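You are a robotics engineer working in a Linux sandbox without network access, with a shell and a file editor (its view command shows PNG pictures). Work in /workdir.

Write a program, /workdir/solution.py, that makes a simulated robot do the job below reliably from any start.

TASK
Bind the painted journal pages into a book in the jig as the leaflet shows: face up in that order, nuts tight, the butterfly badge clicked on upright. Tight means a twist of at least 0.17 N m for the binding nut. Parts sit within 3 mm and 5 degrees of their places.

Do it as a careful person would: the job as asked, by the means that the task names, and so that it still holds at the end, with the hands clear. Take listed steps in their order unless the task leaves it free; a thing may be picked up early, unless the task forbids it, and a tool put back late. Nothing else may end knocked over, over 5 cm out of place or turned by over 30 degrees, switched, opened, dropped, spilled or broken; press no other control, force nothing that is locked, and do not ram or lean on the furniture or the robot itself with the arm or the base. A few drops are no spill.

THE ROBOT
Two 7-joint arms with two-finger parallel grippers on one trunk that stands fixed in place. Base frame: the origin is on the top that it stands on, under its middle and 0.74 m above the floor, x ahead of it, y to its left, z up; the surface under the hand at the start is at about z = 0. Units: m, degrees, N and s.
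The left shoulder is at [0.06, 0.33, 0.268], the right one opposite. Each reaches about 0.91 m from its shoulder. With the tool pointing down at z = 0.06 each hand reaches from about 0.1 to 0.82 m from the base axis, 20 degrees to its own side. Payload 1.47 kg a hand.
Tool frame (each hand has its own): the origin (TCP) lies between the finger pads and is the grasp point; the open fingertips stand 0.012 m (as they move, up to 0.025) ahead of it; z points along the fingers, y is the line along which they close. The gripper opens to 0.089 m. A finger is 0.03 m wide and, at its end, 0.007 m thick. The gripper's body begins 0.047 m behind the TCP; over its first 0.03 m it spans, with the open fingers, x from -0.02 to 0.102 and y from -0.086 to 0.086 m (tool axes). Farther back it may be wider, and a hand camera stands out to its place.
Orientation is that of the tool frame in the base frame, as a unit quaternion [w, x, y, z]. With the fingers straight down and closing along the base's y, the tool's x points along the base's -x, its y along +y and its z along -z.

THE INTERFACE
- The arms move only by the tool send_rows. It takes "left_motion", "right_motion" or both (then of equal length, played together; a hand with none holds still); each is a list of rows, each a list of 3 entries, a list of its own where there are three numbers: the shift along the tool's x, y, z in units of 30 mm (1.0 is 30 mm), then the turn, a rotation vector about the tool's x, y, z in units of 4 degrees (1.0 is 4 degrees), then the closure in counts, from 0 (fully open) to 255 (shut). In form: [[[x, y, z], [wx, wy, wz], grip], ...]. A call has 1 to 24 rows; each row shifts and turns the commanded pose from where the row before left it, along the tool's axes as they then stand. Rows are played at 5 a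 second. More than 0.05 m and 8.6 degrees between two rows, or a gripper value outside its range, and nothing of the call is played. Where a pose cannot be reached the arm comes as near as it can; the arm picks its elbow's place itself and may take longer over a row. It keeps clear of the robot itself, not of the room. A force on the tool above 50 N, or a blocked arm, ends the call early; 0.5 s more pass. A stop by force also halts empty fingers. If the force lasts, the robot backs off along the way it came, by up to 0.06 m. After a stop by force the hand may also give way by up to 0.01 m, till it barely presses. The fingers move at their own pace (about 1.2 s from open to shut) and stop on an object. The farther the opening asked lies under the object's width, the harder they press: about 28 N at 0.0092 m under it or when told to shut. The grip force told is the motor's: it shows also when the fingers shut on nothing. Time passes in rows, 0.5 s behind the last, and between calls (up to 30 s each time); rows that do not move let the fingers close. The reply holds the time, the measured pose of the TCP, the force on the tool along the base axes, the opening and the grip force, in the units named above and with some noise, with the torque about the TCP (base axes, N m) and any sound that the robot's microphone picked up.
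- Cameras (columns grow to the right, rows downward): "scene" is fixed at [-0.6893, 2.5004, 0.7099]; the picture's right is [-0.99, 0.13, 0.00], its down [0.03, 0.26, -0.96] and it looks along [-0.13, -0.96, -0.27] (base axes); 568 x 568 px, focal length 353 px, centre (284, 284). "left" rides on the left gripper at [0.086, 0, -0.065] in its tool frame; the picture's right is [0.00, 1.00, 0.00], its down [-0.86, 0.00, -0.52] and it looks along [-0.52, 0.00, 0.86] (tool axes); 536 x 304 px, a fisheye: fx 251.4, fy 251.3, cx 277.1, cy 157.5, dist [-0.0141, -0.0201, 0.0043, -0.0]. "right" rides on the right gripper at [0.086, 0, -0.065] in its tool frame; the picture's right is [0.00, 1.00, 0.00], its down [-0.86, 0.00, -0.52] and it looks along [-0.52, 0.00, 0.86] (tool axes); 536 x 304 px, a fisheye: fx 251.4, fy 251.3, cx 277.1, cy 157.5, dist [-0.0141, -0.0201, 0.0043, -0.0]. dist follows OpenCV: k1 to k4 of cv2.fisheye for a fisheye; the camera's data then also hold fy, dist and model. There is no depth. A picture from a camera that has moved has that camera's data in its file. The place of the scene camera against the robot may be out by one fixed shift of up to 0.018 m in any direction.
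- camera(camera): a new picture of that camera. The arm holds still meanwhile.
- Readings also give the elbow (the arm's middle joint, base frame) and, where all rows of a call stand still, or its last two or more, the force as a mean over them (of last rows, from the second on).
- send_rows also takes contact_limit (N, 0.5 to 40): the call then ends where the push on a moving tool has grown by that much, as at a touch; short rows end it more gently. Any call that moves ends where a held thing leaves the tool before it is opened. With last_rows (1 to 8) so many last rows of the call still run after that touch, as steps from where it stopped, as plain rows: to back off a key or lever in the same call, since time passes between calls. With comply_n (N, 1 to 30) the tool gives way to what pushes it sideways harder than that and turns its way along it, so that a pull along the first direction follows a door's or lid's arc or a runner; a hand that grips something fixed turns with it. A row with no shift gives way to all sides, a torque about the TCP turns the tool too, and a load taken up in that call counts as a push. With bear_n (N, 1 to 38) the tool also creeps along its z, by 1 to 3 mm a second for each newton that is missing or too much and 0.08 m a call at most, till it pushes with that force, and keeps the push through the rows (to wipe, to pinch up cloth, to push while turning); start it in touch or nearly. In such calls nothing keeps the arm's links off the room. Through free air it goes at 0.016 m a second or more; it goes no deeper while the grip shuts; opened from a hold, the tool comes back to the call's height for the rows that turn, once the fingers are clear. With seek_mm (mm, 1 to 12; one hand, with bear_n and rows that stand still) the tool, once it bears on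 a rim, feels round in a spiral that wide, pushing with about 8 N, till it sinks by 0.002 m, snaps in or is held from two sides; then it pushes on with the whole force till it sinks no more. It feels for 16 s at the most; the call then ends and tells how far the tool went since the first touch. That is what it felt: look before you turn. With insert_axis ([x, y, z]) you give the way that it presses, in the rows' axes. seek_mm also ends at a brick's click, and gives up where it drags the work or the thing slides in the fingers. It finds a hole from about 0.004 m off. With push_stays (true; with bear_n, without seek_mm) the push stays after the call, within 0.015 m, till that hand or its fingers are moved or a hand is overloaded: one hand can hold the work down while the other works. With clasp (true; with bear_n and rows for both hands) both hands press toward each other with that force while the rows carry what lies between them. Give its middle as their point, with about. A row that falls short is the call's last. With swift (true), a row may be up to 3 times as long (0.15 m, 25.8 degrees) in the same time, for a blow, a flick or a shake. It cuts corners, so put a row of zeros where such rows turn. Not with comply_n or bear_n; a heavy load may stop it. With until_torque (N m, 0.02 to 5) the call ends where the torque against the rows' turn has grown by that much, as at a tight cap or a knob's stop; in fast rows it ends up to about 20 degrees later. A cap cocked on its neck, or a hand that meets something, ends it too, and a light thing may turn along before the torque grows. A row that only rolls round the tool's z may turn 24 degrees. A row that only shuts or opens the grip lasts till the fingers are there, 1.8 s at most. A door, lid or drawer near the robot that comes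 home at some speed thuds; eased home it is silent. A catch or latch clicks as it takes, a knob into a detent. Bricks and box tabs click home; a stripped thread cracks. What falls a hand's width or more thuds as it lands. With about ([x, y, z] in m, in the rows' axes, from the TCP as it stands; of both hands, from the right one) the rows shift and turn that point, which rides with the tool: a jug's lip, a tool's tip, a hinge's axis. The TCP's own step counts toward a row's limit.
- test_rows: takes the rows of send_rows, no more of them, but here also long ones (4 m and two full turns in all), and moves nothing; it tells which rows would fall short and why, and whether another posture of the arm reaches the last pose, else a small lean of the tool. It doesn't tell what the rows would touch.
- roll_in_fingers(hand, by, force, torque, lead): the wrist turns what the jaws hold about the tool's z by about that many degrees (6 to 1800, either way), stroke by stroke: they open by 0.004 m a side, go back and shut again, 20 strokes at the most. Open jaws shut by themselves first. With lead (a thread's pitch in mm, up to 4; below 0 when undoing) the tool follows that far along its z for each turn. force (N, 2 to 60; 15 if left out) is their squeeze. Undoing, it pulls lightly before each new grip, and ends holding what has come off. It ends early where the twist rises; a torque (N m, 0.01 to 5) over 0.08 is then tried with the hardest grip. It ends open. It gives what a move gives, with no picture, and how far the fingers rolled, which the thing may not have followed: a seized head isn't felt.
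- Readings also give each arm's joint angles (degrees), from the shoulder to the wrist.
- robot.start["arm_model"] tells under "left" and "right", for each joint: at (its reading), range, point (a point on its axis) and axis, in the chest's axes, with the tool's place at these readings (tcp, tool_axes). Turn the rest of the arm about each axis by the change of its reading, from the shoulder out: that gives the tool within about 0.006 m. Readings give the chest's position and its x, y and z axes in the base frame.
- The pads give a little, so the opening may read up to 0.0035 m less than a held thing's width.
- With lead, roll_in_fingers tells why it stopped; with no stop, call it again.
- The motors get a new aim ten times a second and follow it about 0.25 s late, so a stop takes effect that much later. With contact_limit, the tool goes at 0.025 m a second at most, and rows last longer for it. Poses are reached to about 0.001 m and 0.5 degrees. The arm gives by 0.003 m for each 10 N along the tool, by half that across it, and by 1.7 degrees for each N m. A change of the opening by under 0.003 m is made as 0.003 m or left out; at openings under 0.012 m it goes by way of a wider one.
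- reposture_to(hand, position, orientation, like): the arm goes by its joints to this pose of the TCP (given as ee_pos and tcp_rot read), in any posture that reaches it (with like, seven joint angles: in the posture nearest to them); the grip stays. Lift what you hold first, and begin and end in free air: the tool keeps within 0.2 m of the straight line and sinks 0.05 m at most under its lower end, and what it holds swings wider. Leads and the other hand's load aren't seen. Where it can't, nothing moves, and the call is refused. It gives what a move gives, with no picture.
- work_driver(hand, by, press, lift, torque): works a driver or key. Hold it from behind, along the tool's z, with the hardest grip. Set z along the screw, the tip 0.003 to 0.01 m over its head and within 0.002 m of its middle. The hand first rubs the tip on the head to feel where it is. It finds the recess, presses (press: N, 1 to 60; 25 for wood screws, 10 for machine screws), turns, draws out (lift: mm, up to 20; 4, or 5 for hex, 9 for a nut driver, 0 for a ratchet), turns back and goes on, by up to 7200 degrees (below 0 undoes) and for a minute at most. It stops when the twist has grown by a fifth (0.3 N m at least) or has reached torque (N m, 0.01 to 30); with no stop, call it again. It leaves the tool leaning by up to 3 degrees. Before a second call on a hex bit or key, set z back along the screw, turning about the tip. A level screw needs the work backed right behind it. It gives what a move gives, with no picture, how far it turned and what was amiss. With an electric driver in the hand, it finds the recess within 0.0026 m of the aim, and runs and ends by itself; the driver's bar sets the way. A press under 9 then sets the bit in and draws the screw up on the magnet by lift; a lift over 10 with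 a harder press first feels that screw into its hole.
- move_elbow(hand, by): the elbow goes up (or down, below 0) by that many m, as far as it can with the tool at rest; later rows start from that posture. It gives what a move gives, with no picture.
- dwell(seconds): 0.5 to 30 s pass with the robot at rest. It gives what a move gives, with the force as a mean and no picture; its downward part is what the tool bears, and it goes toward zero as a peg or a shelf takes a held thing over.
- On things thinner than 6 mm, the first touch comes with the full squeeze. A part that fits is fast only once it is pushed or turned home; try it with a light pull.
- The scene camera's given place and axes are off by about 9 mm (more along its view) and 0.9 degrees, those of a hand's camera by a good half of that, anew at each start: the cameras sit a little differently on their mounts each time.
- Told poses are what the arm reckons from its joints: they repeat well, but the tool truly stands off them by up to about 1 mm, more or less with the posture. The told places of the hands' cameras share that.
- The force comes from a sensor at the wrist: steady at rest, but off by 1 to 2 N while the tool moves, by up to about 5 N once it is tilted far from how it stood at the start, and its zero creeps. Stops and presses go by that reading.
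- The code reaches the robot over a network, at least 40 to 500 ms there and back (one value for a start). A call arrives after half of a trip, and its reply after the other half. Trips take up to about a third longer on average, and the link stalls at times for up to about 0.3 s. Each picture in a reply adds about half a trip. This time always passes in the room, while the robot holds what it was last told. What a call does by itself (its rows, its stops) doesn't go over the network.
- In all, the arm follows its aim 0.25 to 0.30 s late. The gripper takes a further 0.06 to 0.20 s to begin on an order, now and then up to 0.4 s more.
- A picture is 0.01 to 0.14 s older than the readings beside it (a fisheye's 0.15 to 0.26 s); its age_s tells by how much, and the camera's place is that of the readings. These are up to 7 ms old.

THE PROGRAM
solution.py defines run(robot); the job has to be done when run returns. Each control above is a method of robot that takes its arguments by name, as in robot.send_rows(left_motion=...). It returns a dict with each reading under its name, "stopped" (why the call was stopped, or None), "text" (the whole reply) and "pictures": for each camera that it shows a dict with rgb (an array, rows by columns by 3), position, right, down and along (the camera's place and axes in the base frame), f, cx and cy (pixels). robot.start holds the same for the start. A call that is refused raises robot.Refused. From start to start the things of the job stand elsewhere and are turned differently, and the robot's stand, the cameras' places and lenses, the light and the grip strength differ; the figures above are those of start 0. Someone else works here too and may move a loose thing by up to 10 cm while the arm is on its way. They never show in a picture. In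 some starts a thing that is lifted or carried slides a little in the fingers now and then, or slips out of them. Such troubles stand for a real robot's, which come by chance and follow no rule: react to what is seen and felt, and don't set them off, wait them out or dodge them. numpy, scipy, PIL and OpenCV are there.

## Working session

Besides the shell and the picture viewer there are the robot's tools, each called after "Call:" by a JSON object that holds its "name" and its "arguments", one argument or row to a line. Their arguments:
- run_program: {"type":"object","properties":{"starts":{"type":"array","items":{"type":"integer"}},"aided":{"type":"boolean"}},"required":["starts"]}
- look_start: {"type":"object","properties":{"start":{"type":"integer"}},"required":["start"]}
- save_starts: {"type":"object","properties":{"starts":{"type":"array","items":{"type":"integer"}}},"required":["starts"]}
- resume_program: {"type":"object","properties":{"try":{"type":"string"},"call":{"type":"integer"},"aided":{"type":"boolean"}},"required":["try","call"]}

Start 0 reads:
time: 0.0
left_ee_pos: [0.3181, 0.0411, 0.3719]
left_tcp_rot: [0.0, 0.0, 1.0, 0.0]
left_force: [0.0, 0.0, 0.0]
left_torque: [0.0, 0.0, 0.0]
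left_grip_width: 0.0889
left_gripper_force: 0.1
left_joint angles: [41.4, -17.0, 5.6, 110.7, 1.7, 86.3, -133.3]
left_elbow: [0.029, 0.3499, 0.5631]
right_ee_pos: [0.4938, -0.4294, 0.3187]
right_tcp_rot: [0.0, -0.001, 1.0, 0.0]
right_force: [0.0, 0.0, 0.0]
right_torque: [0.0, 0.0, 0.0]
right_grip_width: 0.0889
right_gripper_force: 0.0
right_joint angles: [-90.3, -20.9, 66.1, 108.8, 19.2, 80.5, 151.0]
right_elbow: [0.1081, -0.2461, 0.5489]
chest position: [-0.0002, 0.0003, 0.2679]
chest axes: [[1.0, 0.0004, 0.0], [-0.0004, 1.0, 0.0], [0.0, 0.0, 1.0]]
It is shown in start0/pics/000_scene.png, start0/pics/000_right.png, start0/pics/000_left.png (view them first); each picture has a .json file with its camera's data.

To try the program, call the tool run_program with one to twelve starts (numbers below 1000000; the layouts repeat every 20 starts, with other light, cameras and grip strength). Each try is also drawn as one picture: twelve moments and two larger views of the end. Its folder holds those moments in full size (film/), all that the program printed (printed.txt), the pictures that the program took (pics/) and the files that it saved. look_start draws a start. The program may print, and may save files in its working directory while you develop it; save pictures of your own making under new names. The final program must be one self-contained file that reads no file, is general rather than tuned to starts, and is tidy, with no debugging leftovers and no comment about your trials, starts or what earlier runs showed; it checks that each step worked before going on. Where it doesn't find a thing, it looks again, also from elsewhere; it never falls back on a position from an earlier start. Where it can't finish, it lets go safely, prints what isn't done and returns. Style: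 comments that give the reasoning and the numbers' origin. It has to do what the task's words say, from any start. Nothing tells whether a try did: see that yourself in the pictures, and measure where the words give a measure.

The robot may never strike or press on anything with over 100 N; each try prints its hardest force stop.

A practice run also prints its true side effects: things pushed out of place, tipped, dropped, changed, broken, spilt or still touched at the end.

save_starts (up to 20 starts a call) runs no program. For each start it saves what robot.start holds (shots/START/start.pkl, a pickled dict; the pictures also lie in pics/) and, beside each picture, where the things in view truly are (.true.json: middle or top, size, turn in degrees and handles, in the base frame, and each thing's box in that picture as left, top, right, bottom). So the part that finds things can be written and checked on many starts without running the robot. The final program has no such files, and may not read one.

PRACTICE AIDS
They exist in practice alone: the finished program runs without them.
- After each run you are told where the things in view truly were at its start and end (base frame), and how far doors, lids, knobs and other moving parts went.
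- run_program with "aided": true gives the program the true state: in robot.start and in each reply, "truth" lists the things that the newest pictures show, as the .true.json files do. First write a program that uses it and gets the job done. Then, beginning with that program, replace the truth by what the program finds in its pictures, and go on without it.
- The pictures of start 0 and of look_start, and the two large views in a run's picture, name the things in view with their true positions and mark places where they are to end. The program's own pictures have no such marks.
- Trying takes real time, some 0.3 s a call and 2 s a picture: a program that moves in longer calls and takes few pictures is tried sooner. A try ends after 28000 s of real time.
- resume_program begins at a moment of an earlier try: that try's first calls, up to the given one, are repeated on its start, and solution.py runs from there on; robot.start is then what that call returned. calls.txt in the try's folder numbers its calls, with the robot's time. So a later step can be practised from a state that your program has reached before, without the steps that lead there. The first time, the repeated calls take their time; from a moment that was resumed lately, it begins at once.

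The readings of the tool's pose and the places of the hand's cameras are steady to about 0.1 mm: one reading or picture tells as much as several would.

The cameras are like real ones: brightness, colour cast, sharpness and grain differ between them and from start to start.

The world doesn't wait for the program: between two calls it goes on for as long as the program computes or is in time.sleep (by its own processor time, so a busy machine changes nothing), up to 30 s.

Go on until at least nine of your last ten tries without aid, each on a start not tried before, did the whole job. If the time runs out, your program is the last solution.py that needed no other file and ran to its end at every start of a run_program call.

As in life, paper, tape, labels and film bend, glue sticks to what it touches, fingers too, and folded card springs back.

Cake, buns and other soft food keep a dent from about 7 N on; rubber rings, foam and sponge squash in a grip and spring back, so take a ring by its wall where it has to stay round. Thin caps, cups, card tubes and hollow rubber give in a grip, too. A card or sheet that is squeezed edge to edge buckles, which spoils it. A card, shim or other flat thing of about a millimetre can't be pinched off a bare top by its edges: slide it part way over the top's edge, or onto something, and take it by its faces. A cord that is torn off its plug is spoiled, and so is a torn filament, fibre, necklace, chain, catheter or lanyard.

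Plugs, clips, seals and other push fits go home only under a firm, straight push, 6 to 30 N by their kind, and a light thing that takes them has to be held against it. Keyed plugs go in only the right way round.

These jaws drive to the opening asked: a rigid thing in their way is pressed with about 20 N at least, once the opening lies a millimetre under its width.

```bash
cd /workdir; ls -laR . | head -50; for f in start0/pics/*.json; do echo $f; cat $f; echo; done; nproc; free -g; python3 -c "import sys, numpy, scipy, cv2, PIL; print(sys.version, numpy.__version__, scipy.__version__, cv2.__version__, PIL.__version__)"
```

```text
.:
total 16
drwxr-xr-x  4 agent agent 4096 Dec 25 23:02 .
drwxr-xr-x 22 root  root  4096 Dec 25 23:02 ..
drwxr-xr-x  2 agent agent 4096 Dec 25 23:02 pics
drwxr-xr-x  3 agent agent 4096 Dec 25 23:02 start0

./pics:
total 8
drwxr-xr-x 2 agent agent 4096 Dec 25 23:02 .
drwxr-xr-x 4 agent agent 4096 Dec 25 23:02 ..

./start0:
total 12
drwxr-xr-x 3 agent agent 4096 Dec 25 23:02 .
drwxr-xr-x 4 agent agent 4096 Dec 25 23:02 ..
drwxr-xr-x 2 agent agent 4096 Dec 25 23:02 pics

./start0/pics:
total 972
drwxr-xr-x 2 agent agent   4096 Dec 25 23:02 .
drwxr-xr-x 3 agent agent   4096 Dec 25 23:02 ..
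-rw-r--r-- 1 agent agent    270 Jan  1  1970 000_left.json
-rw-r--r-- 1 agent agent 260108 Jan  1  1970 000_left.png
-rw-r--r-- 1 agent agent    270 Jan  1  1970 000_right.json
-rw-r--r-- 1 agent agent 260501 Jan  1  1970 000_right.png
-rw-r--r-- 1 agent agent    199 Jan  1  1970 000_scene.json
-rw-r--r-- 1 agent agent 447797 Jan  1  1970 000_scene.png
start0/pics/000_left.json
{"position": [0.2319, 0.0413, 0.4365], "right": [0.0001, 1.0, 0.0005], "down": [0.8562, -0.0002, 0.5165], "along": [0.5165, 0.0003, -0.8562], "f": 251.4, "cx": 277.1, "cy": 157.5, "fy": 251.3, "dist": [-0.0141, -0.0201, 0.0043, -0.0], "model": "fisheye", "age_s": 0.171}
start0/pics/000_right.json
{"position": [0.4077, -0.4292, 0.3834], "right": [-0.0, 1.0, -0.0004], "down": [0.8556, 0.0003, 0.5176], "along": [0.5176, -0.0003, -0.8556], "f": 251.4, "cx": 277.1, "cy": 157.5, "fy": 251.3, "dist": [-0.0141, -0.0201, 0.0043, -0.0], "model": "fisheye", "age_s": 0.184}
start0/pics/000_scene.json
{"position": [-0.6893, 2.5004, 0.7099], "right": [-0.9913, 0.1313, 0.0], "down": [0.0348, 0.2629, -0.9642], "along": [-0.1266, -0.9558, -0.2652], "f": 353.1, "cx": 284.0, "cy": 284.0, "age_s": 0.044}
2
               total        used        free      shared  buff/cache   available
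Mem:               3           0           3           0           0           3
Swap:              0           0           0
3.13.15 (main, Aug  5 2026, 12:25:43) [GCC 15.3.0] 2.3.5 1.16.1 4.12.0 12.3.0
```

View /workdir/start0/pics/000_scene.png

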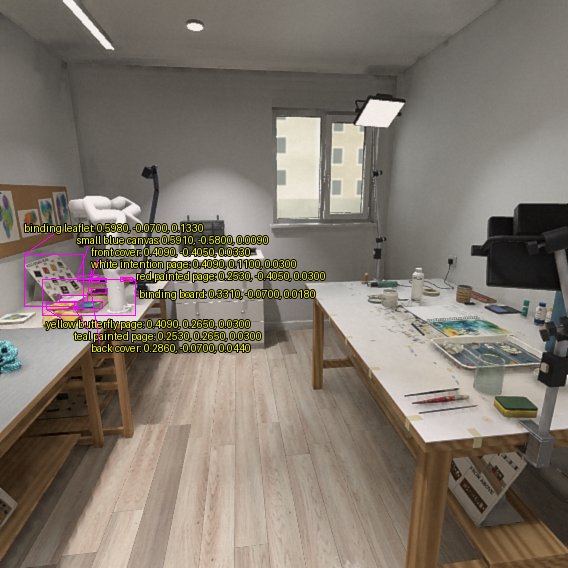

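View /workdir/start0/pics/000_right.png

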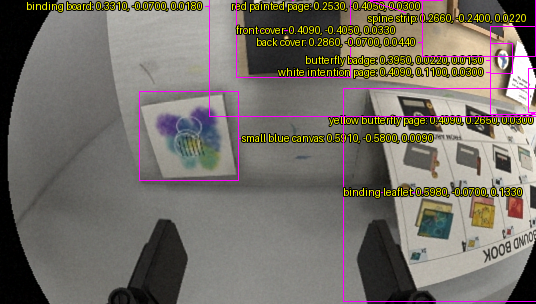

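View /workdir/start0/pics/000_left.png

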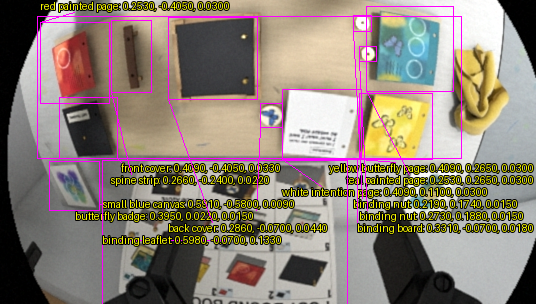

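Call:
{"name": "save_starts", "arguments": {
  "starts": [0,1,2,3,4,5,6,7,8,9,10,11,12,13,14,15,16,17,18,19]
}}

```text
shots/0: start.pkl, pics/000_scene.true.json, pics/000_right.true.json, pics/000_left.true.json
shots/1: start.pkl, pics/000_scene.true.json, pics/000_right.true.json, pics/000_left.true.json
shots/2: start.pkl, pics/000_scene.true.json, pics/000_right.true.json, pics/000_left.true.json
shots/3: start.pkl, pics/000_scene.true.json, pics/000_right.true.json, pics/000_left.true.json
shots/4: start.pkl, pics/000_scene.true.json, pics/000_right.true.json, pics/000_left.true.json
shots/5: start.pkl, pics/000_scene.true.json, pics/000_right.true.json, pics/000_left.true.json
shots/6: start.pkl, pics/000_scene.true.json, pics/000_right.true.json, pics/000_left.true.json
shots/7: start.pkl, pics/000_scene.true.json, pics/000_right.true.json, pics/000_left.true.json
shots/8: start.pkl, pics/000_scene.true.json, pics/000_right.true.json, pics/000_left.true.json
shots/9: start.pkl, pics/000_scene.true.json, pics/000_right.true.json, pics/000_left.true.json
shots/10: start.pkl, pics/000_scene.true.json, pics/000_right.true.json, pics/000_left.true.json
shots/11: start.pkl, pics/000_scene.true.json, pics/000_right.true.json, pics/000_left.true.json
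shots/12: start.pkl, pics/000_scene.true.json, pics/000_right.true.json, pics/000_left.true.json
shots/13: start.pkl, pics/000_scene.true.json, pics/000_right.true.json, pics/000_left.true.json
shots/14: start.pkl, pics/000_scene.true.json, pics/000_right.true.json, pics/000_left.true.json
shots/15: start.pkl, pics/000_scene.true.json, pics/000_right.true.json, pics/000_left.true.json
shots/16: start.pkl, pics/000_scene.true.json, pics/000_right.true.json, pics/000_left.true.json
shots/17: start.pkl, pics/000_scene.true.json, pics/000_right.true.json, pics/000_left.true.json
shots/18: start.pkl, pics/000_scene.true.json, pics/000_right.true.json, pics/000_left.true.json
shots/19: start.pkl, pics/000_scene.true.json, pics/000_right.true.json, pics/000_left.true.json
```

Call:
{"name": "look_start", "arguments": {
  "start": 1
}}

```text
time: 0.0
left_ee_pos: [0.3644, 0.1432, 0.3321]
left_tcp_rot: [0.0, -0.001, 1.0, 0.001]
left_force: [0.0, 0.0, 0.0]
left_torque: [0.0, 0.0, 0.0]
left_grip_width: 0.0888
left_gripper_force: 0.0
left_joint angles: [61.4, -26.1, -23.4, 122.6, -10.2, 81.9, -138.3]
left_elbow: [0.037, 0.415, 0.552]
right_ee_pos: [0.3654, -0.1404, 0.3235]
right_tcp_rot: [0.0, 0.0, 1.0, 0.0]
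right_force: [0.0, 0.0, 0.0]
right_torque: [0.0, 0.0, 0.0]
right_grip_width: 0.0888
right_gripper_force: 0.1
right_joint angles: [61.8, -25.9, -23.8, 123.7, -10.3, 80.4, -138.1]
right_elbow: [0.0389, -0.4149, 0.5529]
chest position: [0.0, -0.0001, 0.2681]
chest axes: [[1.0, 0.0004, 0.0], [-0.0004, 1.0, 0.0], [0.0, 0.0, 1.0]]
pictures: runs/002_start1/pics/000_scene.png, runs/002_start1/pics/000_right.png, runs/002_start1/pics/000_left.png
```

```bash
cd /workdir; ls -R shots/0 runs; cat shots/0/pics/000_left.true.json; echo; cat shots/0/pics/000_scene.true.json; python3 -c "
import pickle
d=pickle.load(open('shots/0/start.pkl','rb'))
for k,v in d.items():
    if k=='pictures':
        for c,p in v.items(): print(c,{a:(b if a!='rgb' else b.shape) for a,b in p.items()})
    else: print(k,':',v)
"
```

```text
runs:
002_start1

runs/002_start1:
pics

runs/002_start1/pics:
000_left.json
000_left.png
000_right.json
000_right.png
000_scene.json
000_scene.png

shots/0:
pics
start.pkl

shots/0/pics:
000_left.json
000_left.png
000_left.true.json
000_right.json
000_right.png
000_right.true.json
000_scene.json
000_scene.png
000_scene.true.json
{"time_s": 0.0, "things": [{"name": "red painted page", "centre": [0.253, -0.405, 0.03], "size": [0.125, 0.125, 0.002], "yaw": -86.0, "tilt": 0, "foot_top_z": [0.029, 0.032], "box": [40, 22, 109, 103]}, {"name": "yellow butterfly page", "centre": [0.409, 0.265, 0.03], "size": [0.125, 0.125, 0.002], "yaw": -93.0, "tilt": 0, "foot_top_z": [0.029, 0.032], "box": [359, 93, 432, 159]}, {"name": "teal painted page", "centre": [0.253, 0.265, 0.03], "size": [0.125, 0.125, 0.002], "yaw": -88.0, "tilt": 0, "foot_top_z": [0.029, 0.032], "box": [366, 6, 453, 91]}, {"name": "white intention page", "centre": [0.409, 0.11, 0.03], "size": [0.125, 0.125, 0.002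], "yaw": -95.0, "tilt": 0, "foot_top_z": [0.029, 0.032], "box": [282, 89, 361, 159]}, {"name": "front cover", "centre": [0.409, -0.405, 0.033], "size": [0.131, 0.131, 0.007], "yaw": -87.0, "tilt": 0, "foot_top_z": [0.029, 0.036], "box": [59, 97, 117, 158]}, {"name": "spine strip", "centre": [0.266, -0.24, 0.022], "size": [0.02, 0.125, 0.005], "yaw": -90.0, "tilt": 0, "foot_top_z": [0.019, 0.024], "box": [111, 20, 151, 92]}, {"name": "binding nut", "centre": [0.219, 0.174, 0.015], "size": [0.024, 0.024, 0.011], "yaw": -76.0, "tilt": 0, "foot_top_z": [0.009, 0.02], "box": [353, 15, 371, 31]}, {"name": "binding nut", "centre": [0.273, 0.188, 0.015], "size": [0.024, 0.024, 0.011], "yaw": -111.0, "tilt": 0, "foot_top_z": [0.009, 0.02], "box": [359, 46, 376, 61]}, {"name": "butterfly badge", "centre": [0.395, 0.022, 0.015], "size": [0.042, 0.042, 0.011], "yaw": -145.0, "tilt": 0, "foot_top_z": [0.009, 0.02], "box": [260, 103, 282, 127]}, {"name": "small blue canvas", "centre": [0.591, -0.58, 0.009], "size": [0.15, 0.15, 0.017], "yaw": -86.0, "tilt": 0, "foot_top_z": [0.0, 0.017], "box": [49, 161, 99, 210]}, {"name": "back cover", "centre": [0.286, -0.07, 0.044], "size": [0.131, 0.131, 0.031], "yaw": -90.0, "tilt": 0, "foot_top_z": [0.029, 0.06], "box": [168, 17, 257, 99]}, {"name": "binding board", "centre": [0.331, -0.07, 0.018], "size": [0.83, 0.31, 0.035], "yaw": -90.0, "tilt": 0, "foot_top_z": [0.0, 0.035], "box": [37, 16, 461, 158]}, {"name": "binding leaflet", "centre": [0.598, -0.07, 0.133], "size": [0.42, 0.193, 0.265], "yaw": -90.0, "tilt": 0, "foot_top_z": [0.0, 0.265], "box": [102, 160, 347, 313]}]}
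{"time_s": 0.0, "things": [{"name": "red painted page", "centre": [0.253, -0.405, 0.03], "size": [0.125, 0.125, 0.002], "yaw": -86.0, "tilt": 0, "foot_top_z": [0.029, 0.032], "box": [120, 277, 132, 281]}, {"name": "yellow butterfly page", "centre": [0.409, 0.265, 0.03], "size": [0.125, 0.125, 0.002], "yaw": -93.0, "tilt": 0, "foot_top_z": [0.029, 0.032], "box": [46, 302, 77, 309]}, {"name": "teal painted page", "centre": [0.253, 0.265, 0.03], "size": [0.125, 0.125, 0.002], "yaw": -88.0, "tilt": 0, "foot_top_z": [0.029, 0.032], "box": [74, 301, 102, 308]}, {"name": "white intention page", "centre": [0.409, 0.11, 0.03], "size": [0.125, 0.125, 0.002], "yaw": -95.0, "tilt": 0, "foot_top_z": [0.029, 0.032], "box": [59, 295, 87, 301]}, {"name": "front cover", "centre": [0.409, -0.405, 0.033], "size": [0.131, 0.131, 0.007], "yaw": -87.0, "tilt": 0, "foot_top_z": [0.029, 0.036], "box": [91, 278, 106, 282]}, {"name": "spine strip", "centre": [0.266, -0.24, 0.022], "size": [0.02, 0.125, 0.005], "yaw": -90.0, "tilt": 0, "foot_top_z": [0.019, 0.024]}, {"name": "binding nut", "centre": [0.219, 0.174, 0.015], "size": [0.024, 0.024, 0.011], "yaw": -76.0, "tilt": 0, "foot_top_z": [0.009, 0.02]}, {"name": "binding nut", "centre": [0.273, 0.188, 0.015], "size": [0.024, 0.024, 0.011], "yaw": -111.0, "tilt": 0, "foot_top_z": [0.009, 0.02]}, {"name": "butterfly badge", "centre": [0.395, 0.022, 0.015], "size": [0.042, 0.042, 0.011], "yaw": -145.0, "tilt": 0, "foot_top_z": [0.009, 0.02]}, {"name": "small blue canvas", "centre": [0.591, -0.58, 0.009], "size": [0.15, 0.15, 0.017], "yaw": -86.0, "tilt": 0, "foot_top_z": [0.0, 0.017], "box": [77, 275, 99, 281]}, {"name": "back cover", "centre": [0.286, -0.07, 0.044], "size": [0.131, 0.131, 0.031], "yaw": -90.0, "tilt": 0, "foot_top_z": [0.029, 0.06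], "box": [91, 288, 107, 293]}, {"name": "binding board", "centre": [0.331, -0.07, 0.018], "size": [0.83, 0.31, 0.035], "yaw": -90.0, "tilt": 0, "foot_top_z": [0.0, 0.035], "box": [42, 279, 135, 315]}, {"name": "binding leaflet", "centre": [0.598, -0.07, 0.133], "size": [0.42, 0.193, 0.265], "yaw": -90.0, "tilt": 0, "foot_top_z": [0.0, 0.265], "box": [24, 254, 83, 306]}]}stopped : None
text : time: 0.0
left_ee_pos: [0.3181, 0.0411, 0.3719]
left_tcp_rot: [0.0, 0.0, 1.0, 0.0]
left_force: [0.0, 0.0, 0.0]
left_torque: [0.0, 0.0, 0.0]
left_grip_width: 0.0889
left_gripper_force: 0.1
left_joint angles: [41.4, -17.0, 5.6, 110.7, 1.7, 86.3, -133.3]
left_elbow: [0.029, 0.3499, 0.5631]
right_ee_pos: [0.4938, -0.4294, 0.3187]
right_tcp_rot: [0.0, -0.001, 1.0, 0.0]
right_force: [0.0, 0.0, 0.0]
right_torque: [0.0, 0.0, 0.0]
right_grip_width: 0.0889
right_gripper_force: 0.0
right_joint angles: [-90.3, -20.9, 66.1, 108.8, 19.2, 80.5, 151.0]
right_elbow: [0.1081, -0.2461, 0.5489]
chest position: [-0.0002, 0.0003, 0.2679]
chest axes: [[1.0, 0.0004, 0.0], [-0.0004, 1.0, 0.0], [0.0, 0.0, 1.0]]
time : 0.0
left_ee_pos : [0.3181, 0.0411, 0.3719]
left_tcp_rot : [0.0, 0.0, 1.0, 0.0]
left_force : [0.0, 0.0, 0.0]
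left_torque : [0.0, 0.0, 0.0]
left_grip_width : 0.0889
left_gripper_force : 0.1
left_joint angles : [41.4, -17.0, 5.6, 110.7, 1.7, 86.3, -133.3]
left_elbow : [0.029, 0.3499, 0.5631]
right_ee_pos : [0.4938, -0.4294, 0.3187]
right_tcp_rot : [0.0, -0.001, 1.0, 0.0]
right_force : [0.0, 0.0, 0.0]
right_torque : [0.0, 0.0, 0.0]
right_grip_width : 0.0889
right_gripper_force : 0.0
right_joint angles : [-90.3, -20.9, 66.1, 108.8, 19.2, 80.5, 151.0]
right_elbow : [0.1081, -0.2461, 0.5489]
chest position : [-0.0002, 0.0003, 0.2679]
chest axes : [[1.0, 0.0004, 0.0], [-0.0004, 1.0, 0.0], [0.0, 0.0, 1.0]]
scene {'position': array([-0.6893,  2.5004,  0.7099]), 'right': array([-0.9913,  0.1313,  0.    ]), 'down': array([ 0.0348,  0.2629, -0.9642]), 'along': array([-0.1266, -0.9558, -0.2652]), 'f': 353.1, 'cx': 284.0, 'cy': 284.0, 'age_s': 0.044, 'rgb': (568, 568, 3)}
right {'position': array([ 0.4077, -0.4292,  0.3834]), 'right': array([-0.e+00,  1.e+00, -4.e-04]), 'down': array([8.556e-01, 3.000e-04, 5.176e-01]), 'along': array([ 5.176e-01, -3.000e-04, -8.556e-01]), 'f': 251.4, 'cx': 277.1, 'cy': 157.5, 'fy': 251.3, 'dist': array([-0.0141, -0.0201,  0.0043, -0.    ]), 'model': 'fisheye', 'age_s': 0.184, 'rgb': (304, 536, 3)}
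left {'position': array([0.2319, 0.0413, 0.4365]), 'right': array([1.e-04, 1.e+00, 5.e-04]), 'down': array([ 8.562e-01, -2.000e-04,  5.165e-01]), 'along': array([ 5.165e-01,  3.000e-04, -8.562e-01]), 'f': 251.4, 'cx': 277.1, 'cy': 157.5, 'fy': 251.3, 'dist': array([-0.0141, -0.0201,  0.0043, -0.    ]), 'model': 'fisheye', 'age_s': 0.171, 'rgb': (304, 536, 3)}
arm_model : {'left': {'at': [41.38, -17.04, 5.64, 110.66, 1.67, 86.34, -133.31], 'range': [[-175.0, 175.0], [-116.0, 118.0], [-175.0, 175.0], [-3.0, 181.0], [-175.0, 175.0], [-95.0, 178.0], [-175.0, 175.0]], 'point': [[0.06, 0.33, 0.0], [0.06, 0.33, 0.0], [-0.0044, 0.3868, 0.2802], [0.0296, 0.3499, 0.2955], [0.266, 0.0961, 0.3508], [0.266, 0.0961, 0.3508], [0.3181, 0.0408, 0.2537]], 'axis': [[0.0, 0.0, -1.0], [0.6611, 0.7503, 0.0], [0.2199, -0.1938, -0.9561], [0.7283, 0.6846, 0.0288], [-0.6848, 0.7259, 0.0643], [0.7274, 0.6863, -0.0003], [0.0006, -0.0002, 1.0]], 'slides': [False, False, False, False, False, False, False], 'tcp': [0.318, 0.0409, 0.1039], 'tool_axes': [[-1.0, -0.0004, 0.0006], [-0.0004, 1.0, 0.0002], [-0.0006, 0.0002, -1.0]]}, 'right': {'at': [-90.26, -20.86, 66.08, 108.77, 19.24, 80.52, 151.03], 'range': [[-175.0, 175.0], [-116.0, 118.0], [-175.0, 175.0], [-3.0, 181.0], [-175.0, 175.0], [-95.0, 178.0], [-175.0, 175.0]], 'point': [[0.06, -0.33, 0.0], [0.06, -0.33, 0.0], [0.0605, -0.2257, 0.2738], [0.1084, -0.2458, 0.2814], [0.4269, -0.3926, 0.2974], [0.4269, -0.3926, 0.2974], [0.4935, -0.4295, 0.2005]], 'axis': [[0.0, 0.0, 1.0], [1.0, -0.0045, 0.0], [0.0016, 0.3561, 0.9344], [0.4093, 0.8524, -0.3255], [0.8634, -0.4772, -0.164], [0.4837, 0.8753, -0.0005], [0.0004, -0.0008, -1.0]], 'slides': [False, False, False, False, False, False, False], 'tcp': [0.4936, -0.4296, 0.0507], 'tool_axes': [[-1.0, -0.0008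, -0.0004], [-0.0008, 1.0, -0.0008], [0.0004, -0.0008, -1.0]]}}
```

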